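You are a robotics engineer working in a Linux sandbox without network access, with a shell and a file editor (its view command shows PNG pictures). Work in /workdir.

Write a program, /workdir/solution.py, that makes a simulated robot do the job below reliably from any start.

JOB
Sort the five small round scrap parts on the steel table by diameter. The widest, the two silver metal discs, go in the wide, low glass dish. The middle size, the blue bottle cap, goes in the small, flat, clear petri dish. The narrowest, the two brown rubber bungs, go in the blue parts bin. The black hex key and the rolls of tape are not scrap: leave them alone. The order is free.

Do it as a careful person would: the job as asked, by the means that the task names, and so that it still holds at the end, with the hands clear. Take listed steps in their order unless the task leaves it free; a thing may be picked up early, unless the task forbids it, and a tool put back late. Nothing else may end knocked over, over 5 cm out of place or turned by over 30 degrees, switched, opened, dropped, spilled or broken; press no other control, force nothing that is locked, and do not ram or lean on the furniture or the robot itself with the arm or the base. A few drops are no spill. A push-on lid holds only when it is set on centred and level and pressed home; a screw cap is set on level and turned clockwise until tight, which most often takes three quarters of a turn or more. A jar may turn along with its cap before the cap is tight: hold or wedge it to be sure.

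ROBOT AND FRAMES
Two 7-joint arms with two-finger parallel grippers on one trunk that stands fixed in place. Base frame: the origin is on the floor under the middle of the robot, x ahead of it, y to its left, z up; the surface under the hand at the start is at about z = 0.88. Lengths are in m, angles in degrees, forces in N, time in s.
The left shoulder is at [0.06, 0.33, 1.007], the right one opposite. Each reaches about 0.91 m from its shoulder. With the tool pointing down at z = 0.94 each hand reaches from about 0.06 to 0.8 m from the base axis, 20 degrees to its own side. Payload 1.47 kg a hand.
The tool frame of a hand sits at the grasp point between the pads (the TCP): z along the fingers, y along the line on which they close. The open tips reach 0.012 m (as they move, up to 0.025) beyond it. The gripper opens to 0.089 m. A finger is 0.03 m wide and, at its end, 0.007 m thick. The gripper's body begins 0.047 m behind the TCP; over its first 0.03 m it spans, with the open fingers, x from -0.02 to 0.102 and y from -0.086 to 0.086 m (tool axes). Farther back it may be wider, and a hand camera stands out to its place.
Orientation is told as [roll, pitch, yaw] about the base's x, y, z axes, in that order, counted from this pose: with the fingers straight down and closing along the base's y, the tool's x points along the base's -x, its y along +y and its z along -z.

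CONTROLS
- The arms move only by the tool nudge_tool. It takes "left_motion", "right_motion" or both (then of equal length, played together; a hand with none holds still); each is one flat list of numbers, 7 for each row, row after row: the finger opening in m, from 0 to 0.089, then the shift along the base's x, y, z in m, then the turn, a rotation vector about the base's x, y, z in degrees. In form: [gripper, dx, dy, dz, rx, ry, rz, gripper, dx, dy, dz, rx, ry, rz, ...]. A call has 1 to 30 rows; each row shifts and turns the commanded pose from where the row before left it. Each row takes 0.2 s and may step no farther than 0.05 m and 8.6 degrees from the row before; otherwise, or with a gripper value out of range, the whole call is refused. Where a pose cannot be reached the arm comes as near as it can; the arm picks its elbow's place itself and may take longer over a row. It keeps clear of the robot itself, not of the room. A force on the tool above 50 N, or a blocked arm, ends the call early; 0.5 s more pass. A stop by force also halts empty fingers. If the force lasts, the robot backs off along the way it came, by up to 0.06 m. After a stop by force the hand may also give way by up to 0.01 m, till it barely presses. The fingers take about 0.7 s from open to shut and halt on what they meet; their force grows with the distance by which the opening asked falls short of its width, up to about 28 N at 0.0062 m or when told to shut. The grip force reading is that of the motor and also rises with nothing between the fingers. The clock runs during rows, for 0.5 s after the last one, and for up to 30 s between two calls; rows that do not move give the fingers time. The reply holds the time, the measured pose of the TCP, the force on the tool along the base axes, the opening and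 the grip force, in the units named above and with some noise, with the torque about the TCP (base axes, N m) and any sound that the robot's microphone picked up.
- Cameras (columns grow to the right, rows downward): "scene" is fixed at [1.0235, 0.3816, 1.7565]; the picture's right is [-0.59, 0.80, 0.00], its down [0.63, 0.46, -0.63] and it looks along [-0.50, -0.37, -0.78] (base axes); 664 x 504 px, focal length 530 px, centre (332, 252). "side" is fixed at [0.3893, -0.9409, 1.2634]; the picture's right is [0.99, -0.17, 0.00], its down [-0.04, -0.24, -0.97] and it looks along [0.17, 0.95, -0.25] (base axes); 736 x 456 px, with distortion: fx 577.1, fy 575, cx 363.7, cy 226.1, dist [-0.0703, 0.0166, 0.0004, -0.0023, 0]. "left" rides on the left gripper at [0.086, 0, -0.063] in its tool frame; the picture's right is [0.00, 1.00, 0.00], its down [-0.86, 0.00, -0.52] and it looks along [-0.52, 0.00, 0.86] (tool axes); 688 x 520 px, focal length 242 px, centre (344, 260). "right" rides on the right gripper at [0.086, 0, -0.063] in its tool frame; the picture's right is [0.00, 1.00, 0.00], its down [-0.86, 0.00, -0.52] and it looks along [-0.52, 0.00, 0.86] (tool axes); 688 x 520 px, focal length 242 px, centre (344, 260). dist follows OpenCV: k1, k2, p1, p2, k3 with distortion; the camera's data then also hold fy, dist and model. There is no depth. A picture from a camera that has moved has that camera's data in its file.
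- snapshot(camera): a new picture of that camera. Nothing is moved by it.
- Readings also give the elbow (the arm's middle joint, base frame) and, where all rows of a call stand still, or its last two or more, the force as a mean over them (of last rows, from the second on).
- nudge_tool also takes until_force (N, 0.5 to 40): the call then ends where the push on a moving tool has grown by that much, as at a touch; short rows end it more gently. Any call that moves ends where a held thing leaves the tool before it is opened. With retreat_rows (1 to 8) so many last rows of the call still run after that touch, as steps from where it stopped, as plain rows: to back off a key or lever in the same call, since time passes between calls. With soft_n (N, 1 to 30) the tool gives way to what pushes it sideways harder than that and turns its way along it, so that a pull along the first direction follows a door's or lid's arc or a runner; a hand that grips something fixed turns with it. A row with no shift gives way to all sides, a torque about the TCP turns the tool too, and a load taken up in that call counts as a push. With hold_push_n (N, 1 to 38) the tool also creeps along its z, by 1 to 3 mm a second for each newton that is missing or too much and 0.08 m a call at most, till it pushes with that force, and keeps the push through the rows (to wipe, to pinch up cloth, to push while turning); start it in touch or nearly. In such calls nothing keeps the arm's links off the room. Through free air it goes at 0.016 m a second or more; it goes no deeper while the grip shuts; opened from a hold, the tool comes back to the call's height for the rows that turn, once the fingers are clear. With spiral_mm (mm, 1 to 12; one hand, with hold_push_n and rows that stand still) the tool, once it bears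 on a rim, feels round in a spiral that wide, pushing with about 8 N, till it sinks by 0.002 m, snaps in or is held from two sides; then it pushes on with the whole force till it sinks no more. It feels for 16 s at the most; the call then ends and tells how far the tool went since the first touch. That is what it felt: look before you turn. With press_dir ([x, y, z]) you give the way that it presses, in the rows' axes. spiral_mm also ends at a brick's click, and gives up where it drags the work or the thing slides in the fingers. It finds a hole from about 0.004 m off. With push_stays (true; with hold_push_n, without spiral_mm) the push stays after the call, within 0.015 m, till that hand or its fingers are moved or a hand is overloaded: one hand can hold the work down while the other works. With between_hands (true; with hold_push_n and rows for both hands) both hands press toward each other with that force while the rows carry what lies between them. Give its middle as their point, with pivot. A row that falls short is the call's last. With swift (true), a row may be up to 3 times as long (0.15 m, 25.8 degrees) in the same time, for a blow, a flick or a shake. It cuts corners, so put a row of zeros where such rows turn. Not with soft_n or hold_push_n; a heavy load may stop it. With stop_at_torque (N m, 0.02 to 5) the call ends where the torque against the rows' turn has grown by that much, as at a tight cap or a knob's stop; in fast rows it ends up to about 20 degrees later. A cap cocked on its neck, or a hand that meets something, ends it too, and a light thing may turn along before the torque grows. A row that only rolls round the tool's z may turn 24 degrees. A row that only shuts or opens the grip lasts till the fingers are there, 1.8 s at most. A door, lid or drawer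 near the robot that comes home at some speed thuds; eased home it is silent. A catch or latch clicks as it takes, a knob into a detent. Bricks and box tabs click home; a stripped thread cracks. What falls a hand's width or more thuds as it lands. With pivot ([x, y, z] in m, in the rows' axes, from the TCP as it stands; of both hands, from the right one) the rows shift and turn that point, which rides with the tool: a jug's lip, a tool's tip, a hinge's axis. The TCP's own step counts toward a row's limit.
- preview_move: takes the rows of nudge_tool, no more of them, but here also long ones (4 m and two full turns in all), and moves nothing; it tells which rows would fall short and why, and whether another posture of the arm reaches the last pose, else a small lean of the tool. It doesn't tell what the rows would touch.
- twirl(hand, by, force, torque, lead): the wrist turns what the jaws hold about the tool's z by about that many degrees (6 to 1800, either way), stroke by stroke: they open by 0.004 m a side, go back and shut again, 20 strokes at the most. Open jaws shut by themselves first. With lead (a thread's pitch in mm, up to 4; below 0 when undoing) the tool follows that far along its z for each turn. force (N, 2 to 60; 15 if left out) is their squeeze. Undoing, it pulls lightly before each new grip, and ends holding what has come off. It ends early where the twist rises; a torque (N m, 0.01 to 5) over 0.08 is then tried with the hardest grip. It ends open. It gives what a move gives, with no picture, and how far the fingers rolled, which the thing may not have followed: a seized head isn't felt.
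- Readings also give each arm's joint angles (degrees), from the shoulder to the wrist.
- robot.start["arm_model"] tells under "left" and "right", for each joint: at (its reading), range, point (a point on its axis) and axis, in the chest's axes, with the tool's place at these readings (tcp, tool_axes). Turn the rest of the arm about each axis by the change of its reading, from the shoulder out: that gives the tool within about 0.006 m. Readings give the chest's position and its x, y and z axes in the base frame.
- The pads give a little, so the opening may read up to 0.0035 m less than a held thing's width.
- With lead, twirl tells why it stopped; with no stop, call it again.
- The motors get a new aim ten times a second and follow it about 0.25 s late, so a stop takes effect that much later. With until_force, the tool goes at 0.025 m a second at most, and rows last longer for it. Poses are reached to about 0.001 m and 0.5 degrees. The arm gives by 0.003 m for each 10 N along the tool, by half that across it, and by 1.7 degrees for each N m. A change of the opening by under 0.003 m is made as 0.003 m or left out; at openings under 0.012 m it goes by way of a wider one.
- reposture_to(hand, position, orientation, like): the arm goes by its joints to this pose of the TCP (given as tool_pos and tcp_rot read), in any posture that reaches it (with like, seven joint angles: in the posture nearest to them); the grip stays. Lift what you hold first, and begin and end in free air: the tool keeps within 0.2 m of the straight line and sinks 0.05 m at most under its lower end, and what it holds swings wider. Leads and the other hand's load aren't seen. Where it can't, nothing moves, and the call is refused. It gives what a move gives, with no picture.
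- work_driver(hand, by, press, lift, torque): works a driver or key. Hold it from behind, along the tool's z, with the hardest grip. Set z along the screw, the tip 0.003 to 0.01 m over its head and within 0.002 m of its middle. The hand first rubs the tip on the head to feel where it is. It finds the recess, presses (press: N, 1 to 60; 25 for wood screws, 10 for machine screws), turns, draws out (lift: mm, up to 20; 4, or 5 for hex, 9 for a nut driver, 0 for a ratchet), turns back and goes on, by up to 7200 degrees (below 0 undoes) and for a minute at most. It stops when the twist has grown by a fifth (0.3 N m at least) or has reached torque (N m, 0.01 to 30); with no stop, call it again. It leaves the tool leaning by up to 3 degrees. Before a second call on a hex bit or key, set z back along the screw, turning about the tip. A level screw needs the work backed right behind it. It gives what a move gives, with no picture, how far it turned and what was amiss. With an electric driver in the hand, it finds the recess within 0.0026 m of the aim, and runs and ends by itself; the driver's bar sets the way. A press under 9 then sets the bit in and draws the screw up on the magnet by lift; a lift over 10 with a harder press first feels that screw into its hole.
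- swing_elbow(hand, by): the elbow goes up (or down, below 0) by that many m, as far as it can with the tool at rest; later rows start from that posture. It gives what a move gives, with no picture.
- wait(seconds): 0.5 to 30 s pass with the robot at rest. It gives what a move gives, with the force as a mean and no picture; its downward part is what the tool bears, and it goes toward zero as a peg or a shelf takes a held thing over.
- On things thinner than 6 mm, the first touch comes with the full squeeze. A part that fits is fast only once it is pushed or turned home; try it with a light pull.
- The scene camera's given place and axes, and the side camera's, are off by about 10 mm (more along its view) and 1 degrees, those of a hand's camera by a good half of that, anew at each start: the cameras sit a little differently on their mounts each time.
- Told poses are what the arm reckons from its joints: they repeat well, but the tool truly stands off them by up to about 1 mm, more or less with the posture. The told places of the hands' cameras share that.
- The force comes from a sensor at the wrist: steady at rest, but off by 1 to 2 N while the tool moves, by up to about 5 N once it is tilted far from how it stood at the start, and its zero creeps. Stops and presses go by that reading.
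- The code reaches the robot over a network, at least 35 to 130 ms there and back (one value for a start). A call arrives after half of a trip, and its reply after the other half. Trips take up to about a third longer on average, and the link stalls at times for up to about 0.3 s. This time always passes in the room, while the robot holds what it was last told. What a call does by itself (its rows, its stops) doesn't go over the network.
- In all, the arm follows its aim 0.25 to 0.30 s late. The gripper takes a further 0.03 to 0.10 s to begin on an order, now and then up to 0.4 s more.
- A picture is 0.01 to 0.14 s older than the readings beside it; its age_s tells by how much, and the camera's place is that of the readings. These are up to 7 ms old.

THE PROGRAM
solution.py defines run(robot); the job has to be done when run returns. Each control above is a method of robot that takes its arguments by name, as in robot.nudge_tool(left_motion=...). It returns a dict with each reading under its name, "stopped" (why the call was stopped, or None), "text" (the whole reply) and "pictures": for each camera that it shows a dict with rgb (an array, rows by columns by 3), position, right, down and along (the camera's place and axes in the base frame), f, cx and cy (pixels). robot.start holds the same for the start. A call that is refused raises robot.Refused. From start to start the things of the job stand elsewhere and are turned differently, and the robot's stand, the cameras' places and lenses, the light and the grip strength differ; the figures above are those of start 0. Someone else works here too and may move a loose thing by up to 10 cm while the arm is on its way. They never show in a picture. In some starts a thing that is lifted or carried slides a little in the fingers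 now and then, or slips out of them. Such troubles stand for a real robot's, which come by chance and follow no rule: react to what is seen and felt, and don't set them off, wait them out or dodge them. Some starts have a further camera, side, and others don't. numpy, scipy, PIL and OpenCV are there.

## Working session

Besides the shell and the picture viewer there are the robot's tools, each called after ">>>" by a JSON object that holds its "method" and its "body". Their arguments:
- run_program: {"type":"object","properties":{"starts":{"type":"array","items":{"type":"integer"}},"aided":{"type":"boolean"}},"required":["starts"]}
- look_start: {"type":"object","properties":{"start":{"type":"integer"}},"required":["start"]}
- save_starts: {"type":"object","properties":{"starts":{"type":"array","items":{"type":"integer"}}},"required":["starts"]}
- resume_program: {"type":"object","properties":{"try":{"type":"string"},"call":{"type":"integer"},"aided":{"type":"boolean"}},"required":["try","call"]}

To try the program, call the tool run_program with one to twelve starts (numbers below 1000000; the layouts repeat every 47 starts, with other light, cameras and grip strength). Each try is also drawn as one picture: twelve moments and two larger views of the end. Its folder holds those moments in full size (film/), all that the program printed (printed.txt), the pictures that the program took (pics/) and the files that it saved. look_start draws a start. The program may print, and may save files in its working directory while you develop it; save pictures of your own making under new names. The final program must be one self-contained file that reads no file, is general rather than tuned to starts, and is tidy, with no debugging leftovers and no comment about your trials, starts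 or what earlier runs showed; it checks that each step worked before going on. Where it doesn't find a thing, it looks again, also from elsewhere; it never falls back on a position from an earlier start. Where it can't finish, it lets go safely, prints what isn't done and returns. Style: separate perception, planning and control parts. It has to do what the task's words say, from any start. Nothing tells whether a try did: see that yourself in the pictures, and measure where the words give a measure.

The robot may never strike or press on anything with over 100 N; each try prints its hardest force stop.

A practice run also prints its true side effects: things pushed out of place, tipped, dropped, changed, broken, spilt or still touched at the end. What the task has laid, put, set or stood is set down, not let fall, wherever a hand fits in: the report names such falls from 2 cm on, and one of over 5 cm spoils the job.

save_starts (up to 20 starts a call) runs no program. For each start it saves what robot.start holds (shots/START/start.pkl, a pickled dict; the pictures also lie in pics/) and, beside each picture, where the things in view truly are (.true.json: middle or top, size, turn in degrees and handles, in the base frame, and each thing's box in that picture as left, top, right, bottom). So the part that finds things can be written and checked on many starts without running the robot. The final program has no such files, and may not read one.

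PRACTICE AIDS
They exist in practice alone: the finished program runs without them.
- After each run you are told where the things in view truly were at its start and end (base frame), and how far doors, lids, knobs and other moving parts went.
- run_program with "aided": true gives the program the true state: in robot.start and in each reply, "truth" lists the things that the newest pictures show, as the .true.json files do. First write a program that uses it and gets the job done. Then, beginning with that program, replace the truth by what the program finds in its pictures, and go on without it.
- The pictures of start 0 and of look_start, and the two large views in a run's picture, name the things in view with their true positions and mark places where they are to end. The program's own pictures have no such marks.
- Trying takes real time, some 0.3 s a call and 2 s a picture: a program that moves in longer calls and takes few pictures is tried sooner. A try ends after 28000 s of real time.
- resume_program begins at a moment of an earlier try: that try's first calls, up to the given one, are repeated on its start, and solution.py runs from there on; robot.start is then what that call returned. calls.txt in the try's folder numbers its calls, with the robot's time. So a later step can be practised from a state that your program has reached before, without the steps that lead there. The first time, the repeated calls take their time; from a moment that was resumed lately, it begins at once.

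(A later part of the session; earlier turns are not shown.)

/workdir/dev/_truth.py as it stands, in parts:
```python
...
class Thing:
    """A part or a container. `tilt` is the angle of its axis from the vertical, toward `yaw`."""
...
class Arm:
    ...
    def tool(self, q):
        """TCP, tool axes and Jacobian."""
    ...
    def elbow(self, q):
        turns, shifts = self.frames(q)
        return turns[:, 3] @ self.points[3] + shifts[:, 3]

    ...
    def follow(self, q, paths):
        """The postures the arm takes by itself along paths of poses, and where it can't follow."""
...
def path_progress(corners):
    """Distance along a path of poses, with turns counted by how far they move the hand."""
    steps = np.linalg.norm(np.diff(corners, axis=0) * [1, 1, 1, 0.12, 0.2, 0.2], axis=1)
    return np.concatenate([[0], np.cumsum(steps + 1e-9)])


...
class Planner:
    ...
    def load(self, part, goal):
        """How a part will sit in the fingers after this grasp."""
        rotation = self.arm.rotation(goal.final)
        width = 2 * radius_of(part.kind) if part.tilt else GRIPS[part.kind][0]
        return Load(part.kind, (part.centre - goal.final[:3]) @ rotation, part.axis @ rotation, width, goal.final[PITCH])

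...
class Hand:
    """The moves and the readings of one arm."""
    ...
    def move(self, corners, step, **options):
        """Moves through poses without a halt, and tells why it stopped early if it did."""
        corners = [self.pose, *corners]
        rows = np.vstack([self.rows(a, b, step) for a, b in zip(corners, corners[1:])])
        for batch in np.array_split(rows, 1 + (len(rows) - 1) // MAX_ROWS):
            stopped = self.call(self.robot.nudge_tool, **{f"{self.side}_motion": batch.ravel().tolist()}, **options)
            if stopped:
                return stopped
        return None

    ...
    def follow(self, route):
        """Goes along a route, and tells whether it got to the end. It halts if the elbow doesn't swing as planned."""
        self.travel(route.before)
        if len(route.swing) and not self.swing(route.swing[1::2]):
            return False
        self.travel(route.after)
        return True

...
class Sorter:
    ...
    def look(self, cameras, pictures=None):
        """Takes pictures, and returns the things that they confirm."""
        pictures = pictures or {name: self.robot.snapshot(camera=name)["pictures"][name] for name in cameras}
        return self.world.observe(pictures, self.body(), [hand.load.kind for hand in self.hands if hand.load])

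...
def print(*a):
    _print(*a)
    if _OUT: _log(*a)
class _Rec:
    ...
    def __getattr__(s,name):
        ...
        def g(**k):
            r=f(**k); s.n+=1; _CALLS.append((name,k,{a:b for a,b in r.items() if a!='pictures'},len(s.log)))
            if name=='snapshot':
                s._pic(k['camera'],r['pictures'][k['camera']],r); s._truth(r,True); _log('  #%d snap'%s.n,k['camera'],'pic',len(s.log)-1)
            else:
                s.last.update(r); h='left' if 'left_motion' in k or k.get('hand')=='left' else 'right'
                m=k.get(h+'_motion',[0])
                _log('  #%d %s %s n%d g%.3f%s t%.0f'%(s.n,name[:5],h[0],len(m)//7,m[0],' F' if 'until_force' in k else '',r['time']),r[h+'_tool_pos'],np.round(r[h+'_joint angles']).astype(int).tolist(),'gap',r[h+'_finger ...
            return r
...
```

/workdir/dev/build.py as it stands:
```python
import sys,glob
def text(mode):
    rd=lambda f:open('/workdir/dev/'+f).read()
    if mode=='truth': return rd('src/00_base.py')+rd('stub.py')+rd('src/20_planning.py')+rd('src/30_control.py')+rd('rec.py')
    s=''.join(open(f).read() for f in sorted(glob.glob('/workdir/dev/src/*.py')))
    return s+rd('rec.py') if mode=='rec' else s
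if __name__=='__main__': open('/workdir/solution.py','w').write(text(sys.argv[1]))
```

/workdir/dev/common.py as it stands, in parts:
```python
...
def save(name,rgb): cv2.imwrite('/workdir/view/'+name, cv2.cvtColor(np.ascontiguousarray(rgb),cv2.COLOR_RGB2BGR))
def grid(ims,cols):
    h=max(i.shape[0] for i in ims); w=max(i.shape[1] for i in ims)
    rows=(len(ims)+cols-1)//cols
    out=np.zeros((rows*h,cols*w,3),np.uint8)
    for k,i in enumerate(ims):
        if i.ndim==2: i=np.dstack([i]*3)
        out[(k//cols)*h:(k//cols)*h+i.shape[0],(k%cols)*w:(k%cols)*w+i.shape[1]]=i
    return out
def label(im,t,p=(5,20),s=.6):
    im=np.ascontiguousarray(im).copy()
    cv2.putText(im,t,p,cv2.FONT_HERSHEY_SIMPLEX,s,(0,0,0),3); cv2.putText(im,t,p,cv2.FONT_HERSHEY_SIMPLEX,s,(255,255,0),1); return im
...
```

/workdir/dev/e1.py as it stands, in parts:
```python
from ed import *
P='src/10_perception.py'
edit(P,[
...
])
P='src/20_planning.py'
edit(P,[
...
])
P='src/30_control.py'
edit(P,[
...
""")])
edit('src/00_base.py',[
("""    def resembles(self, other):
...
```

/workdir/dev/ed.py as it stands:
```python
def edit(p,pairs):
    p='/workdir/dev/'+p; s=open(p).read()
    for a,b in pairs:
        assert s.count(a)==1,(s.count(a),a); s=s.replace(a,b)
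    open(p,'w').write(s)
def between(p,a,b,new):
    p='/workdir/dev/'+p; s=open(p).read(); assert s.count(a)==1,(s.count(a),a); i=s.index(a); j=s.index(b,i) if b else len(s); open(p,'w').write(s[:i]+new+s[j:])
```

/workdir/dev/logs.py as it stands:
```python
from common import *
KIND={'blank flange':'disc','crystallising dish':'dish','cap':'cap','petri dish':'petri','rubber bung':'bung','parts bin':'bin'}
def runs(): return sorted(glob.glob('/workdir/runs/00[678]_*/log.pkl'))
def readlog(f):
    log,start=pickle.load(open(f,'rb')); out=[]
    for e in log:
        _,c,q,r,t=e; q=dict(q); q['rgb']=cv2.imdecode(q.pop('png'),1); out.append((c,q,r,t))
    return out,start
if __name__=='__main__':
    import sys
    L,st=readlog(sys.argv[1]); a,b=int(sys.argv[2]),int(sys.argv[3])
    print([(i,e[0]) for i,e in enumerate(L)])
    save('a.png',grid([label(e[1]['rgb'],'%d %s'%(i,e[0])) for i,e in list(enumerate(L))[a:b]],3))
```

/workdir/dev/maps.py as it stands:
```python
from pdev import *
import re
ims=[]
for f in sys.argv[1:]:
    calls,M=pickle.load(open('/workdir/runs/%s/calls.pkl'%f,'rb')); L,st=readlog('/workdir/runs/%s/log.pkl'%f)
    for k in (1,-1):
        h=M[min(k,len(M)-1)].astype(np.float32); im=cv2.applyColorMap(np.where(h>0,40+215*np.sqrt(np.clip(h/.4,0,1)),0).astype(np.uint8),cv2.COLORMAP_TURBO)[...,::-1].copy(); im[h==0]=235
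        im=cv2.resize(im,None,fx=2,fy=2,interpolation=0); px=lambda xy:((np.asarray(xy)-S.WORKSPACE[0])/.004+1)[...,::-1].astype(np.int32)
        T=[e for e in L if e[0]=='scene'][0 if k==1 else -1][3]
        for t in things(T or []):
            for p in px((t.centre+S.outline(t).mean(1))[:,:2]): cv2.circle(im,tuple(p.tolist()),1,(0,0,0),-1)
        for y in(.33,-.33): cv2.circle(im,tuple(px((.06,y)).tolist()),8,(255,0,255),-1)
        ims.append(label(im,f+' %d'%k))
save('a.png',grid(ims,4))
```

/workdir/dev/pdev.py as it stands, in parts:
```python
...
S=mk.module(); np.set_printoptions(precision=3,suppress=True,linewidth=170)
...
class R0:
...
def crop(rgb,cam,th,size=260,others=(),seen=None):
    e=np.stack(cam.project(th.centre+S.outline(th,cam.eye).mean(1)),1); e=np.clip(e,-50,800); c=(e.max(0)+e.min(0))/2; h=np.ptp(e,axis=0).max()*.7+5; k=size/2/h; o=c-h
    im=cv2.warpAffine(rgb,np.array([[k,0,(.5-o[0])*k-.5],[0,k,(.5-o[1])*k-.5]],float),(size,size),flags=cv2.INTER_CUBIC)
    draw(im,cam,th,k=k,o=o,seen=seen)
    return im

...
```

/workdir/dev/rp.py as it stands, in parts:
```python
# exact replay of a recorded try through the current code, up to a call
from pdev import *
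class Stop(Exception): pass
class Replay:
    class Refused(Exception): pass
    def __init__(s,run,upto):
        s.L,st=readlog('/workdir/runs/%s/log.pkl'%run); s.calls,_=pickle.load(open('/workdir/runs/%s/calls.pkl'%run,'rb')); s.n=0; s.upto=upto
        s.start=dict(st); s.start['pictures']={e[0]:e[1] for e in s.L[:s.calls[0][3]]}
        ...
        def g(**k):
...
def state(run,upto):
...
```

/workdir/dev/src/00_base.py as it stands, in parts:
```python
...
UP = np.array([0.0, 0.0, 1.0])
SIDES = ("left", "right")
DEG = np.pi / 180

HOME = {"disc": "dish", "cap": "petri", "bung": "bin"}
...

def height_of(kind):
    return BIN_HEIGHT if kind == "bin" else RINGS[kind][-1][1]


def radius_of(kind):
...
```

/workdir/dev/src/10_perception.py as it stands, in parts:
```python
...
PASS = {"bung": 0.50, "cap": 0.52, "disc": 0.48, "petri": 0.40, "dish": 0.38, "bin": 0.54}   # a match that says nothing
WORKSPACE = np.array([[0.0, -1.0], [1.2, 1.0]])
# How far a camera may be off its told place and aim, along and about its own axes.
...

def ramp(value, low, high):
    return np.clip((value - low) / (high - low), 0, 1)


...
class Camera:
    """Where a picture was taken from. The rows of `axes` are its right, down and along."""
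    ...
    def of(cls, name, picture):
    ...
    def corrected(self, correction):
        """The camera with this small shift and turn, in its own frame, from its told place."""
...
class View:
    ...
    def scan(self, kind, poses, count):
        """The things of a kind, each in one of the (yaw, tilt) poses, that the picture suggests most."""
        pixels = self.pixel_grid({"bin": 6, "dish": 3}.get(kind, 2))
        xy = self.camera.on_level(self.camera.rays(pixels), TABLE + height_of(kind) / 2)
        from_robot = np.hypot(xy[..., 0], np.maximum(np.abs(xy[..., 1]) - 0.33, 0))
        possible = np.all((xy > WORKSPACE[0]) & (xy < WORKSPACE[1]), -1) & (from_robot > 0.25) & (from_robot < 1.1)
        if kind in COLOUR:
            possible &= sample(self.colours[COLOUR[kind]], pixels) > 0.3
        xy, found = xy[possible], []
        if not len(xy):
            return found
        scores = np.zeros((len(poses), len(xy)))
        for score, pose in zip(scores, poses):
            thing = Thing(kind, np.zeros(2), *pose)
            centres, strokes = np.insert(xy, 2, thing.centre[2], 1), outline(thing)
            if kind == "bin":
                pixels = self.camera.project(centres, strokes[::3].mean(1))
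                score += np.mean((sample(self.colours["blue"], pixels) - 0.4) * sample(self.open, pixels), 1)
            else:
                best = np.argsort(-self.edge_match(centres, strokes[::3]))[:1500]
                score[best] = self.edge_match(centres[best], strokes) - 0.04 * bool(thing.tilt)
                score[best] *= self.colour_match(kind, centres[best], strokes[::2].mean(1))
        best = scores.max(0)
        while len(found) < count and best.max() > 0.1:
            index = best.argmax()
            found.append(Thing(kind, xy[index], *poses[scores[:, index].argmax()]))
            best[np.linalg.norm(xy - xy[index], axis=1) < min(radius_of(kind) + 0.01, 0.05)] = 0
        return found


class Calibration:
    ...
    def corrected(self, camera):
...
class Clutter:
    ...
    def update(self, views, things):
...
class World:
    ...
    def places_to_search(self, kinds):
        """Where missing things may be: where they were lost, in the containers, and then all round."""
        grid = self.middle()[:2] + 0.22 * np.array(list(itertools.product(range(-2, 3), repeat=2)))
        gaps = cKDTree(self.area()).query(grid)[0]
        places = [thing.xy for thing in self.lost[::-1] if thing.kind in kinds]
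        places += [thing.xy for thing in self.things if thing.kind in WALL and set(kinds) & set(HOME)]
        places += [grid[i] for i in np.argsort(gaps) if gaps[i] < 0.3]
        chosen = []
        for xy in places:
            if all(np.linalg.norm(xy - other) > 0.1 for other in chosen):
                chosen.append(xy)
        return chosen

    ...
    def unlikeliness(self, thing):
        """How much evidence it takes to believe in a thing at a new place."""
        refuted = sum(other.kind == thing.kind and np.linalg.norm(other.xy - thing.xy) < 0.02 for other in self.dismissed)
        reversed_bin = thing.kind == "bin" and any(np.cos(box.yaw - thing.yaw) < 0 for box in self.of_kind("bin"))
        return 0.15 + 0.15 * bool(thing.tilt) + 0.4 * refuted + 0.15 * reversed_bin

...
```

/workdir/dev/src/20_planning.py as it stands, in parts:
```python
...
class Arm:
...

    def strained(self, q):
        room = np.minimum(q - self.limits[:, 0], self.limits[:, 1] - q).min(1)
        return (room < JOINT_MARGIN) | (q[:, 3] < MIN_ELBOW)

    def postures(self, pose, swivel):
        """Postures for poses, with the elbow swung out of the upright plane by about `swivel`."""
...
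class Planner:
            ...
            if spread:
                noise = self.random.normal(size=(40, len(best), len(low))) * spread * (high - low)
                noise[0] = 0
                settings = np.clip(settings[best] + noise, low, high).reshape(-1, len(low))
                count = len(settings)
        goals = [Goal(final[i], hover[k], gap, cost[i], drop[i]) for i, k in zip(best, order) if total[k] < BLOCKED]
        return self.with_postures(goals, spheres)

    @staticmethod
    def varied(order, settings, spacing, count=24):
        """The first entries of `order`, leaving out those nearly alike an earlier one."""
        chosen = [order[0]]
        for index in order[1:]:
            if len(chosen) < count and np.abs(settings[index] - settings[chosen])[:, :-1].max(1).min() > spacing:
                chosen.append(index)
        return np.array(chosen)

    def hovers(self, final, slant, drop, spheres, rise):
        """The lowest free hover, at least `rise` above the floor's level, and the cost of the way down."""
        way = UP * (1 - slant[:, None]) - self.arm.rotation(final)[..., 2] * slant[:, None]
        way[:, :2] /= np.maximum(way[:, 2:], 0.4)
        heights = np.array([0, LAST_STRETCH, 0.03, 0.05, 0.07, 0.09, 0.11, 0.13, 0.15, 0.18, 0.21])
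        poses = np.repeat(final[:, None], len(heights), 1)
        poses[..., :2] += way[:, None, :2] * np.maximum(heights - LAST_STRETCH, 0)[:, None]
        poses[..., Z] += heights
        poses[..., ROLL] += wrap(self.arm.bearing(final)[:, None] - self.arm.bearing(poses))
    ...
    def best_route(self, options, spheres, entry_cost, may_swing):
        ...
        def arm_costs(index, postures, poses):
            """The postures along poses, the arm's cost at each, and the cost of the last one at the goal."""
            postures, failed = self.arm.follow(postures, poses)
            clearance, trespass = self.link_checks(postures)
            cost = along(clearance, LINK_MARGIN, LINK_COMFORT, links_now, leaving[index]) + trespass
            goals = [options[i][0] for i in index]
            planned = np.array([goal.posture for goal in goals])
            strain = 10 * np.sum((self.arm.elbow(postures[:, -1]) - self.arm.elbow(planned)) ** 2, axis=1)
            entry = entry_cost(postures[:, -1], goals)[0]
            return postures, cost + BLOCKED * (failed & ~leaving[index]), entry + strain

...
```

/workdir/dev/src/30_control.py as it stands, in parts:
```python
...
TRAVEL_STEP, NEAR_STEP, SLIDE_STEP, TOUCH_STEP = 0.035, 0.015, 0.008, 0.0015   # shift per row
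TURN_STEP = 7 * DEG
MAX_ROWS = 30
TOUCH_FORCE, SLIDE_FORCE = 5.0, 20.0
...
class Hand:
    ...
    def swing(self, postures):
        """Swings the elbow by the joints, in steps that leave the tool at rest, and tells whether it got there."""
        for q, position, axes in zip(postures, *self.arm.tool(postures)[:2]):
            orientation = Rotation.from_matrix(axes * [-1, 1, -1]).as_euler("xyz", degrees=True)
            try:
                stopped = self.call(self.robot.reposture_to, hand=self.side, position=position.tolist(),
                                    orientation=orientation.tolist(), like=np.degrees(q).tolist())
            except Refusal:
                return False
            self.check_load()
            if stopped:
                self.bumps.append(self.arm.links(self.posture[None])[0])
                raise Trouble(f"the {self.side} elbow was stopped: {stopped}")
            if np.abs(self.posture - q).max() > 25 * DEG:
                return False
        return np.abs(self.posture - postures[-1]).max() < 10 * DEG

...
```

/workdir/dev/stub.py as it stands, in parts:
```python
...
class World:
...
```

```bash
cd /workdir/dev && cat > sing.py <<'EOF'
from pdev import *
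R=S.Rotation; out=[]
for f in sorted(glob.glob('/workdir/runs/01[012]_*/calls.pkl')):
    calls,_=pickle.load(open(f,'rb')); st=pickle.load(open(f.replace('calls','log'),'rb'))[1]; last=dict(st); H={s:S.Hand(R0(st),last,s) for s in S.SIDES}
    for n,(nm,k,r,_) in enumerate(calls):
        if nm=='nudge_tool' and not r['stopped']:
            side='left' if 'left_motion' in k else 'right'; h=H[side]; rows=np.reshape(k[side+'_motion'],(-1,7)); p0=h.pose; q0=h.posture
            last.update(r); p1=h.pose; q1=h.posture
            if S.path_progress(np.array([p0,p1]))[-1]>.05:
                P=np.linspace(p0,p1,max(len(rows),8)+1)[None,1:]; Q,fl=h.arm.follow(q0[None],P); Q=np.vstack([q0,Q[0]])
                e=np.linalg.norm(h.arm.elbow(Q[-1:])-h.arm.elbow(q1[None])); J=h.arm.tool(Q)[2]
                sv=np.linalg.svd(J*np.array([1,1,1,.3,.3,.3])[:,None],compute_uv=False)[:,-1].min()
                out.append((e,np.degrees(np.abs(Q[-1]-q1).max()),np.degrees(np.abs(Q[:,1]).min()),sv,np.degrees(np.abs(np.diff(Q,axis=0)).sum(0)[[0,2]].max()),np.degrees(np.abs(Q[:,5]).min()),f.split('/')[-2],n+1))
        elif nm!='snapshot': last.update(r)
A=np.array([o[:6] for o in out]); print(len(A),np.percentile(A[:,0],[50,90,99,100]),np.percentile(A[:,1],[50,90,99,100]))
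for o in sorted(out,reverse=True)[:22]: print('elbow %.3f dq %.0f minq2 %.0f sv %.3f travel %.0f q6 %.0f'%o[:6],*o[6:])
for a,b in((0,3),(3,6),(6,12),(12,25),(25,200)): m=(A[:,2]>=a)&(A[:,2]<b); print(a,b,m.sum(),np.percentile(A[m,0],[50,90,100]))
EOF
python sing.py
```

```text
1735 [0.001 0.004 0.026 0.273] [  0.695   2.717  13.699 102.423]
elbow 0.273 dq 91 minq2 9 sv 0.038 travel 56 q6 37 012_start31 170
elbow 0.268 dq 85 minq2 6 sv 0.033 travel 74 q6 58 010_start23 406
elbow 0.213 dq 102 minq2 12 sv 0.026 travel 90 q6 76 010_start18 96
elbow 0.171 dq 63 minq2 5 sv 0.021 travel 42 q6 60 012_start31 195
elbow 0.135 dq 49 minq2 8 sv 0.037 travel 63 q6 87 010_start23 358
elbow 0.132 dq 45 minq2 5 sv 0.022 travel 55 q6 81 010_start23 149
elbow 0.120 dq 46 minq2 7 sv 0.022 travel 72 q6 58 011_start27 9
elbow 0.058 dq 12 minq2 36 sv 0.036 travel 20 q6 135 010_start23 217
elbow 0.042 dq 9 minq2 56 sv 0.091 travel 15 q6 130 010_start23 425
elbow 0.030 dq 6 minq2 20 sv 0.039 travel 76 q6 85 010_start21 56
elbow 0.029 dq 21 minq2 17 sv 0.063 travel 45 q6 82 010_start23 539
elbow 0.028 dq 21 minq2 16 sv 0.062 travel 45 q6 82 010_start23 583
elbow 0.027 dq 20 minq2 17 sv 0.063 travel 45 q6 82 010_start23 473
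elbow 0.027 dq 20 minq2 16 sv 0.062 travel 45 q6 82 010_start23 200
elbow 0.027 dq 18 minq2 16 sv 0.055 travel 60 q6 26 010_start23 150
elbow 0.026 dq 14 minq2 20 sv 0.102 travel 25 q6 101 010_start23 308
elbow 0.026 dq 20 minq2 16 sv 0.063 travel 45 q6 82 010_start23 263
elbow 0.026 dq 19 minq2 17 sv 0.057 travel 58 q6 32 010_start23 359
elbow 0.026 dq 19 minq2 16 sv 0.064 travel 44 q6 82 010_start23 329
elbow 0.025 dq 8 minq2 39 sv 0.083 travel 19 q6 76 012_start31 158
elbow 0.024 dq 9 minq2 50 sv 0.067 travel 11 q6 128 010_start23 491
elbow 0.023 dq 12 minq2 20 sv 0.102 travel 24 q6 100 010_start23 242
0 3 337 [0.001 0.004 0.019]
3 6 93 [0.001 0.006 0.268]
6 12 198 [0.001 0.005 0.273]
12 25 352 [0.001 0.005 0.03 ]
25 200 755 [0.001 0.004 0.058]
```

```bash
cd /workdir/dev && sed -i 's/np.degrees(np.abs(Q\[:,5\]).min()),f.split/np.degrees(np.sum(np.abs(np.diff(Q[:,0]-Q[:,2]))*(np.abs(Q[1:,1])<.3))\/2),f.split/' sing.py && cat >> sing.py <<'EOF'
for a,b in((0,10),(10,15),(15,20),(20,30),(30,40),(40,200)): m=(A[:,5]>=a)&(A[:,5]<b); print('whip',a,b,m.sum(),np.percentile(A[m,0],[50,90,100]))
EOF
python sing.py | sed -n '2,9p;29,40p'
```

```text
elbow 0.273 dq 91 minq2 9 sv 0.038 travel 56 q6 12 012_start31 170
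elbow 0.268 dq 85 minq2 6 sv 0.033 travel 74 q6 42 010_start23 406
elbow 0.213 dq 102 minq2 12 sv 0.026 travel 90 q6 36 010_start18 96
elbow 0.171 dq 63 minq2 5 sv 0.021 travel 42 q6 26 012_start31 195
elbow 0.135 dq 49 minq2 8 sv 0.037 travel 63 q6 38 010_start23 358
elbow 0.132 dq 45 minq2 5 sv 0.022 travel 55 q6 25 010_start23 149
elbow 0.120 dq 46 minq2 7 sv 0.022 travel 72 q6 36 011_start27 9
elbow 0.058 dq 12 minq2 36 sv 0.036 travel 20 q6 0 010_start23 217
whip 0 10 1607 [0.001 0.004 0.058]
whip 10 15 55 [0.002 0.005 0.273]
whip 15 20 29 [0.003 0.015 0.019]
whip 20 30 24 [0.002 0.015 0.171]
whip 30 40 15 [0.005 0.129 0.213]
whip 40 200 5 [0.007 0.166 0.268]
```

```bash
cd /workdir/dev && cat > /tmp/e2.py <<'EOF'
import sys; sys.path.insert(0,'/workdir/dev')
from ed import *
edit('src/30_control.py',[
('''        for q, position, axes in zip(postures, *self.arm.tool(postures)[:2]):
''','''        for q, position, axes in zip(postures, *self.arm.tool(postures)[:2]):
            if np.abs(self.posture - q).max() > MAX_SWING_STEP:
                return False
'''),
('''            if np.abs(self.posture - q).max() > 25 * DEG:
                return False
''',''),
("TURN_STEP = 7 * DEG\n","TURN_STEP, MAX_SWING_STEP = 7 * DEG, 42 * DEG\n"),
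])
edit('src/20_planning.py',[
('''    def strained(self, q):''','''    @staticmethod
    def whirl(postures):
        """How far the shoulder has spun, along paths, where its first and third axes nearly line up.

        There it is hard to foretell to which side the elbow will go.
        """
        steps = np.diff(postures[..., 0] - postures[..., 2], axis=1, prepend=postures[:, :1, 0] - postures[:, :1, 2])
        return np.cumsum(np.abs(steps) / 2 * (np.abs(postures[..., 1]) < 0.3), axis=1)

    def strained(self, q):'''),
('''links_now, leaving[index]) + trespass
''','''links_now, leaving[index]) + trespass
            cost += 6 * np.maximum(self.arm.whirl(postures) - 0.17, 0)
'''),
])
edit('src/00_base.py',[
('''def height_of(kind):''','''def from_robot(xy):
    """How far points lie from the line between the shoulders, seen from above."""
    return np.hypot(xy[..., 0] - SHOULDER[0], np.maximum(np.abs(xy[..., 1]) - SHOULDER[1], 0))


def height_of(kind):'''),
('''SIDES = ("left", "right")
''','''SIDES = ("left", "right")
SHOULDER = (0.06, 0.33)   # the left one
'''),
])
edit('src/10_perception.py',[
("WORKSPACE = np.array([[0.0, -1.0], [1.2, 1.0]])","WORKSPACE = np.array([[-0.16, -1.08], [1.2, 1.08]])"),
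('''        from_robot = np.hypot(xy[..., 0], np.maximum(np.abs(xy[..., 1]) - 0.33, 0))
        possible = np.all((xy > WORKSPACE[0]) & (xy < WORKSPACE[1]), -1) & (from_robot > 0.25) & (from_robot < 1.1)
''','''        possible = may_stand_at(xy, radius_of(kind))
'''),
('''def ramp(value, low, high):''','''def may_stand_at(xy, radius):
    """Whether a thing of this radius may stand at these places: about within reach, and neither in nor behind the robot."""
    behind = (xy[..., 0] < SHOULDER[0]) & (np.abs(xy[..., 1]) < SHOULDER[1] + 0.15)
    inside = np.all((xy > WORKSPACE[0]) & (xy < WORKSPACE[1]), -1)
    return inside & ~behind & (from_robot(xy) > 0.08 + radius) & (from_robot(xy) < 1.05)


def ramp(value, low, high):'''),
("        return 0.15 + 0.15 * bool(thing.tilt) + 0.4 * refuted + 0.15 * reversed_bin","        return 0.15 * (1 + bool(thing.tilt) + reversed_bin + int(from_robot(thing.xy) < 0.2)) + 0.4 * refuted"),
("        places += [grid[i] for i in np.argsort(gaps) if gaps[i] < 0.3]","        places += [grid[i] for i in np.argsort(gaps) if gaps[i] < 0.22 and may_stand_at(grid[i], 0.12)]"),
])
EOF
python /tmp/e2.py; grep -n "WORKSPACE" src/*.py; time sh par.sh p4.py s | cut -c1-170
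```

```text
src/10_perception.py:18:WORKSPACE = np.array([[-0.16, -1.08], [1.2, 1.08]])
src/10_perception.py:26:    inside = np.all((xy > WORKSPACE[0]) & (xy < WORKSPACE[1]), -1)
src/10_perception.py:375:        self.origin = np.array([*WORKSPACE[0], TABLE])
src/10_perception.py:376:        self.cells = np.stack(np.meshgrid(*(np.arange(*span, self.CELL) for span in WORKSPACE.T), indexing="ij"), -1)
src/10_perception.py:508:        places = np.array(self.visited or [WORKSPACE.mean(0)])
s1 t6 overview 10 | close |
s3 t6 overview 8 | close |
s5 t7 overview 7 | close |
s7 t6 overview 3 | close |
s9 t6 overview 5 | close |
s11 t8 overview 9 | close |
s13 t6 overview 6 | close |
s15 t7 overview 10 | close | 0:TILT bung 99
s17 t9 overview 7 | close | 0:MISS disc[0.721 0.227] 0:FALSE disc[ 0.372 -0.121]
s19 t8 overview 8 | close | 0:MISS disc[0.651 0.156] 0:FALSE disc[ 0.825 -0.406]
s21 t8 overview 8 | close |
s23 t6 overview 4 | close |
s25 t8 overview 5 | close |
s27 t6 overview 3 | close |
s29 t8 overview 4 | close |
s31 t6 overview 4 | close | 0:TILT bung 99
s33 t6 overview 6 | close |
s47 t6 overview 5 | close |
s49 t7 overview 12 | close | 0:MISS disc[0.686 0.191] 0:MISS petri[ 0.621 -0.27 ] 0:FALSE petri[0.794 0.508]
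s51 t6 overview 2 | close |
s0 t6 overview 3 | close |
s2 t6 overview 4 | close |
s4 t6 overview 2 | close |
s6 t6 overview 10 | close |
s8 t6 overview 4 | close |
s10 t7 overview 4 | close |
s12 t7 overview 6 | close |
s14 t7 overview 8 | close |
s16 t7 overview 5 | close |
s18 t6 overview 8 | close |
s20 t7 overview 5 | close |
s22 t6 overview 8 | close |
s24 t6 overview 5 | close |
s26 t8 overview 8 | close |
s28 t6 overview 5 | close |
s30 t6 overview 7 | close |
s32 t6 overview 5 | close |
s34 t5 overview 6 | close |
s48 t6 overview 5 | close |
s50 t6 overview 4 | close |
real	2m20.177s
user	4m18.758s
sys	0m4.586s
```

```bash
cd /workdir/dev && python build.py rec && OMP_NUM_THREADS=1 timeout 500 python fake.py q 31 9 15 1 18
```

```text
31 cpu 21 t 142 clut 0.028 post 0.220 rack 0.155 bottle 0.186 falls [-3, -2, -1, -1, -2] bin 0.000 sw 4 sl 0 ha 0
9 cpu 15 t 132 clut 0.036 post 0.282 rack 0.245 bottle 0.117 falls [-3, -2, -2, -3, -1] bin 0.000 sw 2 sl 0 ha 0
15 cpu 16 t 134 clut 0.037 post 0.199 rack 0.154 bottle 0.071 falls [-3, -1, -1, -3, -2] bin 0.000 sw 2 sl 0 ha 0
1 cpu 18 t 130 clut 0.048 post 0.297 rack 0.236 bottle 0.337 falls [-3, -1, -1, -3, 2] bin 0.000 sw 4 sl 0 ha 0
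18 cpu 23 t 133 clut 0.035 post 0.116 rack -0.155 bottle 0.095 falls [-3, -1, -3, -1, 3] bin 0.000 sw 2 sl 0 ha 0 Trouble: the left arm has no free way there.
```

>>> {"method": "run_program", "body": {"starts": [31,78,9,62,65,48,5,6], "aided": true}}

```text
start 31: the program ran to its end; ended at 203 s after 105 calls; force stops 0; side effects: none; picture: runs/013_start31/film.png
truly, at the start (base frame, m): blank flange middle [0.62, -0.3, 0.89], turned -90.0 degrees; crystallising dish middle [0.432, -0.277, 0.922], turned -83.0 degrees; blank flange middle [0.62, -0.396, 0.89], turned 44.0 degrees; cap middle [0.26, -0.38, 0.893], turned -90.0 degrees; petri dish middle [0.407, -0.542, 0.887], turned 131.0 degrees; rubber bung middle [0.189, -0.431, 0.895], turned -80.0 degrees; parts bin middle [0.664, -0.62, 0.942], turned -40.0 degrees; rubber bung middle [0.128, -0.686, 0.895], turned 173.0 degrees; lab wipes box middle [0.617, -0.054, 1.051], turned -101.0 degrees; masking tape roll middle [0.265, -0.725, 0.904], turned -90.0 degrees
truly, at the end (base frame, m): blank flange middle [0.409, -0.256, 0.894], turned -101.0 degrees; crystallising dish middle [0.432, -0.277, 0.922], turned -83.0 degrees; blank flange middle [0.451, -0.312, 0.894], turned -14.0 degrees; cap middle [0.407, -0.541, 0.897], turned -107.0 degrees; petri dish middle [0.407, -0.542, 0.887], turned 131.0 degrees; rubber bung middle [0.674, -0.653, 0.899], turned -55.0 degrees; parts bin middle [0.664, -0.62, 0.942], turned -40.0 degrees; rubber bung middle [0.675, -0.58, 0.899], turned 57.0 degrees; lab wipes box middle [0.617, -0.054, 1.051], turned -101.0 degrees
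truly, parts that move: grey spray bottle trigger turns from 0 (shut) to 20 (open) degrees: -0 at the start, -0 to -0 on the way, -0 at the end; yellow spray bottle trigger turns from 0 (shut) to 20 (open) degrees: -0 at the start, -0 to -0 on the way, -0 at the end
All five parts are sorted.
calls 105 t 203 cpu 38 take 5 swing 2

start 78: the program ran to its end; ended at 217 s after 117 calls; force stops 0; side effects: none; picture: runs/013_start78/film.png
truly, at the start (base frame, m): blank flange middle [0.62, -0.3, 0.89], turned -90.0 degrees; crystallising dish middle [0.432, -0.277, 0.922], turned -83.0 degrees; blank flange middle [0.62, -0.396, 0.89], turned 44.0 degrees; cap middle [0.26, -0.38, 0.893], turned -90.0 degrees; petri dish middle [0.407, -0.542, 0.887], turned 131.0 degrees; rubber bung middle [0.189, -0.431, 0.895], turned -80.0 degrees; parts bin middle [0.664, -0.62, 0.942], turned -40.0 degrees; rubber bung middle [0.128, -0.686, 0.895], turned 173.0 degrees; lab wipes box middle [0.617, -0.054, 1.051], turned -101.0 degrees
truly, at the end (base frame, m): blank flange middle [0.457, -0.309, 0.894], turned -144.0 degrees; crystallising dish middle [0.432, -0.277, 0.922], turned -83.0 degrees; blank flange middle [0.398, -0.269, 0.894], turned 64.0 degrees; cap middle [0.408, -0.543, 0.897], turned -108.0 degrees; petri dish middle [0.407, -0.542, 0.887], turned 131.0 degrees; rubber bung middle [0.652, -0.608, 0.899], turned 97.0 degrees; parts bin middle [0.664, -0.62, 0.942], turned -40.0 degrees; rubber bung middle [0.659, -0.674, 0.899], turned -128.0 degrees; lab wipes box middle [0.617, -0.054, 1.051], turned -101.0 degrees
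truly, parts that move: grey spray bottle trigger turns from 0 (shut) to 20 (open) degrees: -0 at the start, -0 to -0 on the way, -0 at the end; yellow spray bottle trigger turns from 0 (shut) to 20 (open) degrees: -0 at the start, -0 to -0 on the way, -0 at the end
All five parts are sorted.
calls 117 t 217 cpu 34 take 5 swing 5

start 9: the program ran to its end; ended at 194 s after 105 calls; force stops 0; side effects: none; picture: runs/013_start9/film.png
truly, at the start (base frame, m): blank flange middle [0.62, -0.35, 0.89], turned -90.0 degrees; crystallising dish middle [0.428, -0.341, 0.922], turned -168.0 degrees; blank flange middle [0.72, -0.57, 0.89], turned -45.0 degrees; cap middle [0.26, -0.43, 0.893], turned -90.0 degrees; petri dish middle [0.294, -0.625, 0.887], turned 14.0 degrees; rubber bung middle [0.339, -0.524, 0.895], turned 155.0 degrees; parts bin middle [0.483, -0.654, 0.942], turned -168.0 degrees; rubber bung middle [0.133, -0.855, 0.895], turned -176.0 degrees; lab wipes box middle [0.617, -0.104, 1.051], turned -101.0 degrees
truly, at the end (base frame, m): blank flange middle [0.417, -0.375, 0.894], turned -17.0 degrees; crystallising dish middle [0.428, -0.341, 0.922], turned -168.0 degrees; blank flange middle [0.468, -0.327, 0.894], turned -30.0 degrees; cap middle [0.296, -0.625, 0.897], turned -115.0 degrees; petri dish middle [0.294, -0.625, 0.887], turned 14.0 degrees; rubber bung middle [0.496, -0.606, 0.899], turned 175.0 degrees; parts bin middle [0.483, -0.654, 0.942], turned -168.0 degrees; rubber bung middle [0.512, -0.678, 0.899], turned -127.0 degrees
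truly, parts that move: grey spray bottle trigger turns from 0 (shut) to 20 (open) degrees: -0 at the start, -0 to -0 on the way, -0 at the end; yellow spray bottle trigger turns from 0 (shut) to 20 (open) degrees: -0 at the start, -0 to -0 on the way, -0 at the end
All five parts are sorted.
calls 105 t 194 cpu 30 take 5 swing 2

start 62: the program ran to its end; ended at 230 s after 121 calls; force stops 0; side effects: none; picture: runs/013_start62/film.png
truly, at the start (base frame, m): blank flange middle [0.67, -0.3, 0.89], turned -90.0 degrees; crystallising dish middle [0.475, -0.27, 0.922], turned -90.0 degrees; blank flange middle [0.666, -0.421, 0.89], turned -7.0 degrees; cap middle [0.31, -0.38, 0.893], turned -90.0 degrees; petri dish middle [0.184, -0.587, 0.887], turned 51.0 degrees; rubber bung middle [0.435, -0.626, 0.895], turned 25.0 degrees; parts bin middle [0.66, -0.587, 0.942], turned -108.0 degrees; rubber bung middle [0.035, -0.739, 0.895], turned -151.0 degrees; lab wipes box middle [0.667, -0.054, 1.051], turned -101.0 degrees
truly, at the end (base frame, m): blank flange middle [0.484, -0.303, 0.894], turned -169.0 degrees; crystallising dish middle [0.475, -0.27, 0.922], turned -90.0 degrees; blank flange middle [0.452, -0.244, 0.894], turned -10.0 degrees; cap middle [0.184, -0.586, 0.897], turned -143.0 degrees; petri dish middle [0.184, -0.588, 0.887], turned 51.0 degrees; rubber bung middle [0.664, -0.56, 0.899], turned 138.0 degrees; parts bin middle [0.66, -0.587, 0.942], turned -108.0 degrees; rubber bung middle [0.627, -0.603, 0.899], turned -157.0 degrees
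truly, parts that move: grey spray bottle trigger turns from 0 (shut) to 20 (open) degrees: -0 at the start, -0 to -0 on the way, -0 at the end; yellow spray bottle trigger turns from 0 (shut) to 20 (open) degrees: -0 at the start, -0 to -0 on the way, -0 at the end
Trouble: the bung slipped out of the fingers.
All five parts are sorted.
calls 121 t 230 cpu 38 take 6 recover 1 swing 2

start 65: the program ran to its end; ended at 202 s after 119 calls; force stops 0; side effects: none; picture: runs/013_start65/film.png
truly, at the start (base frame, m): blank flange middle [0.35, 0.67, 0.89], turned 0.0 degrees; crystallising dish middle [0.32, 0.475, 0.922], turned 0.0 degrees; blank flange middle [0.533, 0.512, 0.89], turned -128.0 degrees; cap middle [0.43, 0.31, 0.893], turned 0.0 degrees; petri dish middle [0.611, 0.27, 0.887], turned -129.0 degrees; rubber bung middle [0.347, 0.314, 0.895], turned -124.0 degrees; parts bin middle [0.698, 0.522, 0.942], turned 0.0 degrees; rubber bung middle [0.864, 0.102, 0.895], turned -123.0 degrees; lab wipes box middle [0.104, 0.667, 1.051], turned -11.0 degrees; grey spray bottle trigger middle [0.053, 0.829, 1.135], turned to -0.0 degrees (shut 0.0, open 20.0); grey spray bottle middle [0.024, 0.834, 1.035], turned -10.0 degrees
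truly, at the end (base frame, m): blank flange middle [0.303, 0.449, 0.894], turned -25.0 degrees; crystallising dish middle [0.32, 0.475, 0.922], turned 0.0 degrees; blank flange middle [0.318, 0.517, 0.894], turned -96.0 degrees; cap middle [0.43, 0.31, 0.893], turned 0.0 degrees; petri dish middle [0.611, 0.27, 0.887], turned -129.0 degrees; rubber bung middle [0.734, 0.575, 0.899], turned -78.0 degrees; parts bin middle [0.698, 0.522, 0.942], turned 0.0 degrees; rubber bung middle [0.718, 0.482, 0.899], turned -95.0 degrees; unplugged jacket plug middle [0.365, -0.55, 1.269], turned 0.0 degrees
truly, parts that move: grey spray bottle trigger turns from 0 (shut) to 20 (open) degrees: -0 at the start, -0 to -0 on the way, -0 at the end; yellow spray bottle trigger turns from 0 (shut) to 20 (open) degrees: -0 at the start, -0 to -0 on the way, -0 at the end
Trouble: there is no room for the cap in the petri.
Trouble: there is no room for the cap in the petri.
Trouble: there is no room for the cap in the petri.
Trouble: there is no room for the cap in the petri.
Trouble: there is no room for the cap in the petri.
Trouble: there is no room for the cap in the petri.
Trouble: there is no room for the cap in the petri.
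Trouble: there is no room for the cap in the petri.
Not done: a cap is not in the petri.
calls 119 t 184 cpu 50 take 4 recover 8 swing 2

start 48: the program ran to its end; ended at 187 s after 97 calls; force stops 0; side effects: none; picture: runs/013_start48/film.png
truly, at the start (base frame, m): blank flange middle [0.67, -0.3, 0.89], turned -90.0 degrees; crystallising dish middle [0.475, -0.27, 0.922], turned -90.0 degrees; blank flange middle [0.59, -0.4, 0.89], turned -90.0 degrees; cap middle [0.31, -0.38, 0.893], turned -90.0 degrees; petri dish middle [0.226, -0.482, 0.887], turned -175.0 degrees; rubber bung middle [0.37, -0.404, 0.895], turned -95.0 degrees; parts bin middle [0.628, -0.682, 0.942], turned -104.0 degrees; rubber bung middle [0.316, -0.587, 0.895], turned -101.0 degrees; lab wipes box middle [0.667, -0.054, 1.051], turned -101.0 degrees
truly, at the end (base frame, m): blank flange middle [0.449, -0.249, 0.894], turned -98.0 degrees; crystallising dish middle [0.475, -0.27, 0.922], turned -90.0 degrees; blank flange middle [0.488, -0.303, 0.894], turned -154.0 degrees; cap middle [0.228, -0.48, 0.897], turned -113.0 degrees; petri dish middle [0.226, -0.482, 0.887], turned -175.0 degrees; rubber bung middle [0.619, -0.654, 0.899], turned 40.0 degrees; parts bin middle [0.628, -0.682, 0.942], turned -104.0 degrees; rubber bung middle [0.58, -0.696, 0.899], turned -120.0 degrees
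truly, parts that move: grey spray bottle trigger turns from 0 (shut) to 20 (open) degrees: -0 at the start, -0 to -0 on the way, -0 at the end
All five parts are sorted.
calls 97 t 186 cpu 30 take 5 swing 1

start 5: the program ran to its end; ended at 212 s after 114 calls; force stops 0; side effects: none; picture: runs/013_start5/film.png
truly, at the start (base frame, m): blank flange middle [0.615, 0.262, 0.89], turned -45.0 degrees; crystallising dish middle [0.53, 0.115, 0.922], turned -146.0 degrees; blank flange middle [0.838, 0.193, 0.89], turned 16.0 degrees; cap middle [0.417, -0.049, 0.893], turned -45.0 degrees; petri dish middle [0.461, -0.331, 0.887], turned 125.0 degrees; rubber bung middle [0.404, -0.142, 0.895], turned -10.0 degrees; parts bin middle [0.8, -0.084, 0.942], turned -65.0 degrees; rubber bung middle [0.474, -0.179, 0.895], turned 77.0 degrees; lab wipes box middle [0.439, 0.433, 1.051], turned -56.0 degrees
truly, at the end (base frame, m): blank flange middle [0.529, 0.155, 0.894], turned -130.0 degrees; crystallising dish middle [0.53, 0.115, 0.922], turned -146.0 degrees; blank flange middle [0.574, 0.094, 0.894], turned -1.0 degrees; cap middle [0.462, -0.33, 0.897], turned -83.0 degrees; petri dish middle [0.462, -0.331, 0.887], turned 125.0 degrees; rubber bung middle [0.806, -0.117, 0.899], turned -107.0 degrees; parts bin middle [0.8, -0.084, 0.942], turned -65.0 degrees; rubber bung middle [0.817, -0.054, 0.899], turned 179.0 degrees; grey spray bottle trigger middle [0.517, 0.585, 1.135], turned to -0.0 degrees (shut 0.0, open 20.0); lab wipes box middle [0.439, 0.433, 1.051], turned -56.0 degrees
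truly, parts that move: grey spray bottle trigger turns from 0 (shut) to 20 (open) degrees: -0 at the start, -0 to -0 on the way, -0 at the end; yellow spray bottle trigger turns from 0 (shut) to 20 (open) degrees: -0 at the start, -0 to -0 on the way, -0 at the end
All five parts are sorted.
calls 114 t 212 cpu 33 take 5 swing 5

start 6: the program ran to its end; ended at 320 s after 165 calls; force stops 0; side effects: none; picture: runs/013_start6/film.png
truly, at the start (base frame, m): blank flange middle [0.651, 0.226, 0.89], turned -45.0 degrees; crystallising dish middle [0.43, 0.122, 0.922], turned -140.0 degrees; blank flange middle [0.832, 0.248, 0.89], turned 161.0 degrees; cap middle [0.453, -0.085, 0.893], turned -45.0 degrees; petri dish middle [0.678, -0.128, 0.887], turned 120.0 degrees; rubber bung middle [0.565, -0.028, 0.895], turned 157.0 degrees; parts bin middle [0.891, -0.03, 0.942], turned 142.0 degrees; rubber bung middle [0.6, -0.427, 0.895], turned 81.0 degrees; lab wipes box middle [0.475, 0.398, 1.051], turned -56.0 degrees
truly, at the end (base frame, m): blank flange middle [0.444, 0.156, 0.894], turned -119.0 degrees; crystallising dish middle [0.43, 0.122, 0.922], turned -140.0 degrees; blank flange middle [0.436, 0.086, 0.894], turned 95.0 degrees; cap middle [0.681, -0.128, 0.897], turned -58.0 degrees; petri dish middle [0.679, -0.128, 0.887], turned 120.0 degrees; rubber bung middle [0.935, -0.016, 0.899], turned -137.0 degrees; parts bin middle [0.89, -0.031, 0.942], turned 142.0 degrees; rubber bung middle [0.881, 0.022, 0.899], turned 170.0 degrees; grey spray bottle trigger middle [0.553, 0.549, 1.135], turned to -0.0 degrees (shut 0.0, open 20.0); lab wipes box middle [0.475, 0.398, 1.051], turned -56.0 degrees
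truly, parts that move: grey spray bottle trigger turns from 0 (shut) to 20 (open) degrees: -0 at the start, -0 to -0 on the way, -0 at the end; yellow spray bottle trigger turns from 0 (shut) to 20 (open) degrees: -0 at the start, -0 to -0 on the way, -0 at the end
Trouble: the fingers closed to 0 mm on the disc.
All five parts are sorted.
calls 165 t 320 cpu 58 take 6 slide_bin 2 recover 1 swing 10
```

```bash
cd /workdir && grep -v "^  #\|^search" runs/013_start65/trace.txt | cut -c1-230 | sed -n '1,12p;70,80p'; cd dev; python maps.py 013_start65 013_start31
```

```text
  seen *cap(0.429,0.307) *bung(0.863,0.098) *disc(0.530,0.509) *bung(0.346,0.312) *disc(0.349,0.665) *dish(0.320,0.472) *bin(0.696,0.518,1,0) *petri(1.002,-0.010)
survey cpu 7
  seen *cap(0.430,0.309) *bung(0.864,0.101) *disc(0.532,0.511) *bung(0.347,0.314) *disc(0.350,0.668) *dish(0.320,0.473) *bin(0.697,0.519,1,0) *petri(1.003,-0.009)
sort cap(0.430,0.309) cpu 10
best_transfer cap(0.430,0.309) petri(1.003,-0.009) cpu 10
  -> None
Trouble: there is no room for the cap in the petri.
recover cpu 11
survey cpu 11
  seen *cap(0.430,0.310) *bung(0.865,0.102) *disc(0.532,0.511) *bung(0.348,0.314) *disc(0.350,0.668) *dish(0.321,0.473) *bin(0.697,0.520,1,0) *petri(1.004,-0.007)
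sort cap(0.430,0.310) cpu 13
best_transfer cap(0.430,0.310) petri(1.004,-0.007) cpu 13
  -> None
Trouble: there is no room for the cap in the petri.
recover cpu 35
survey cpu 35
  seen *cap(0.430,0.310) *dish(0.320,0.474) *bin(0.697,0.522,1,0) *petri(1.002,-0.003) *disc(0.318,0.517) *disc(0.303,0.449) *bung(0.718,0.482) *bung(0.734,0.576)
sort cap(0.430,0.310) cpu 38
best_transfer cap(0.430,0.310) petri(1.002,-0.003) cpu 38
  -> None
Trouble: there is no room for the cap in the petri.
recover cpu 38
survey cpu 38
```

View /workdir/view/a.png

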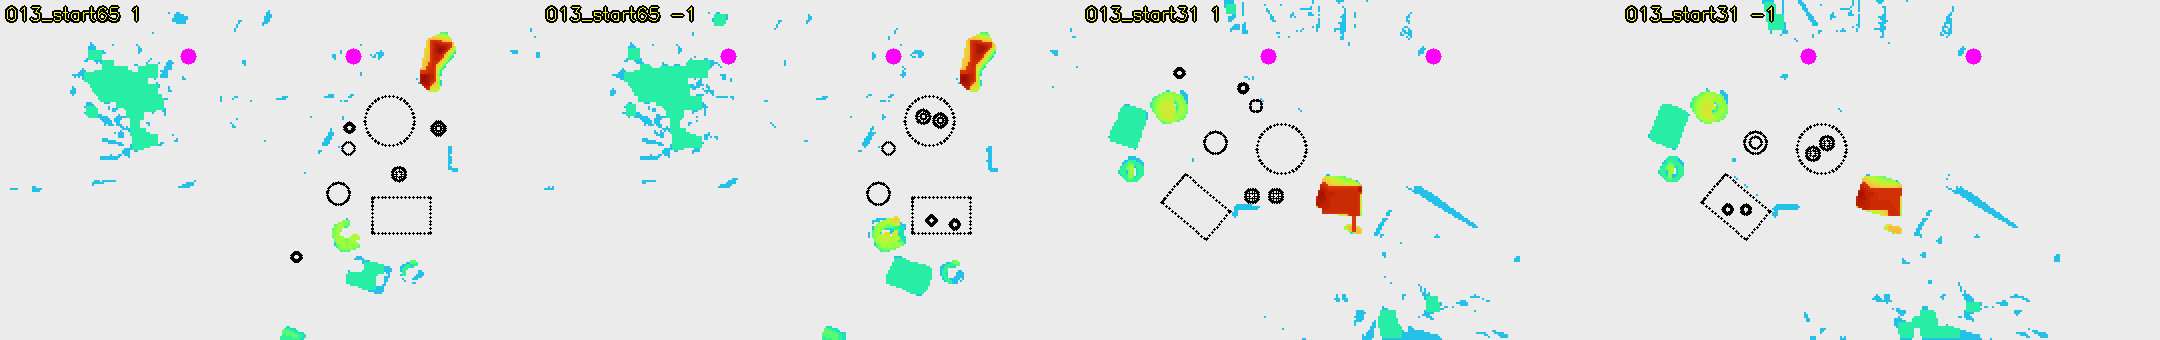

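```bash
cd /workdir/dev && cat > t1.py <<'EOF'
from rp import *
f=S.World.choose
def g(self,claims,*a):
    r=f(self,claims,*a)
    for c in sorted(claims,key=lambda c:-c.belief):
        if c.thing.kind=='petri' and c.belief>-.3: print('  *' if any(c is x for x in r) else '   ',c.thing.kind,c.thing.xy,'p%.2f b%.2f'%(c.prior,c.belief),*['%s %.2f/%.1f'%(s.camera.name[:2],s.match,s.weight) for s in c.sightings])
    print(); return r
S.World.choose=g
s,r=state('013_start65',8)
ims=[]
for e in r.L[:8]:
    cam=s.world.calibration.corrected(S.Camera.of(e[0],e[1]))
    for xy in ((.611,.27),(1.003,-.009)):
        th=S.Thing('petri',np.array(xy)); ims.append(label(crop(e[1]['rgb'],cam,th,200,seen=np.zeros(47,bool) if 0 else None),e[0]))
        if xy[0]<1:
            d=S.draw; import pdev; pdev.draw=lambda *a,**k:None; ims.append(pdev.crop(e[1]['rgb'],cam,th,200)); pdev.draw=d
print([e[0] for e in r.L[:8]])
save('a.png',np.vstack([grid(ims,6),cv2.resize(grid([e[1]['rgb'] for e in r.L[4:7]],3),(1200,302))]))
EOF
python t1.py
```

```text
  * petri [ 0.972 -0.009] p-0.15 b0.28 sc 0.43/1.0 ri 0.50/0.7 le 0.00/0.0 si 0.73/1.0
    petri [0.615 0.292] p-0.15 b0.06 sc 0.67/1.0 ri 0.00/0.0 le 0.00/0.0 si 0.34/0.8
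    petri [0.416 0.322] p-0.15 b-0.02 sc 0.43/1.0 ri 0.50/1.0 le 0.41/1.0 si 0.38/0.8
    petri [0.23  0.958] p-0.15 b-0.10 sc 0.00/0.0 ri 0.00/0.0 le 0.49/1.0 si 0.33/0.5
    petri [0.285 0.891] p-0.15 b-0.18 sc 0.00/0.0 ri 0.00/0.0 le 0.42/1.0 si 0.32/0.6

  * petri [ 1.002 -0.011] p0.28 b0.70 sc 0.43/1.0 ri 0.50/0.7 le 0.00/0.0 si 0.72/1.0
    petri [0.611 0.266] p-0.15 b0.18 sc 0.71/1.0 ri 0.57/0.5 le 0.00/0.0 si 0.32/0.8
    petri [0.234 0.958] p-0.15 b-0.10 sc 0.00/0.0 ri 0.00/0.0 le 0.49/1.0 si 0.33/0.5
    petri [0.41 0.31] p-0.15 b-0.11 sc 0.44/1.0 ri 0.41/1.0 le 0.41/1.0 si 0.38/0.8
    petri [0.445 0.3  ] p-0.15 b-0.14 sc 0.35/1.0 ri 0.51/1.0 le 0.41/1.0 si 0.31/0.8
    petri [0.289 0.891] p-0.15 b-0.24 sc 0.00/0.0 ri 0.00/0.0 le 0.42/1.0 si 0.20/0.6

  * petri [ 1.002 -0.01 ] p0.60 b1.11 sc 0.38/1.0 ri 0.00/0.0 le 0.68/0.9 si 0.67/1.0
    petri [0.611 0.266] p-0.15 b0.42 sc 0.72/1.0 ri 0.57/0.3 le 0.68/1.0 si 0.30/0.8
    petri [0.933 0.584] p-0.15 b0.31 sc 0.53/1.0 ri 0.00/0.0 le 0.70/1.0 si 0.44/0.7
    petri [-0.046 -0.529] p-0.15 b-0.15 sc 0.00/0.0 ri 0.40/1.0 le 0.00/0.0 si 0.00/0.0

Trouble: there is no room for the cap in the petri.Traceback (most recent call last):
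  File "/workdir/dev/t1.py", line 16, in <module>
    d=S.draw; import pdev; pdev.draw=lambda *a,**k:None; ims.append(pdev.crop(e[1]['rgb'],cam,th,200)); pdev.draw=d
      ^^^^^^
AttributeError: module '_built' has no attribute 'draw'
```

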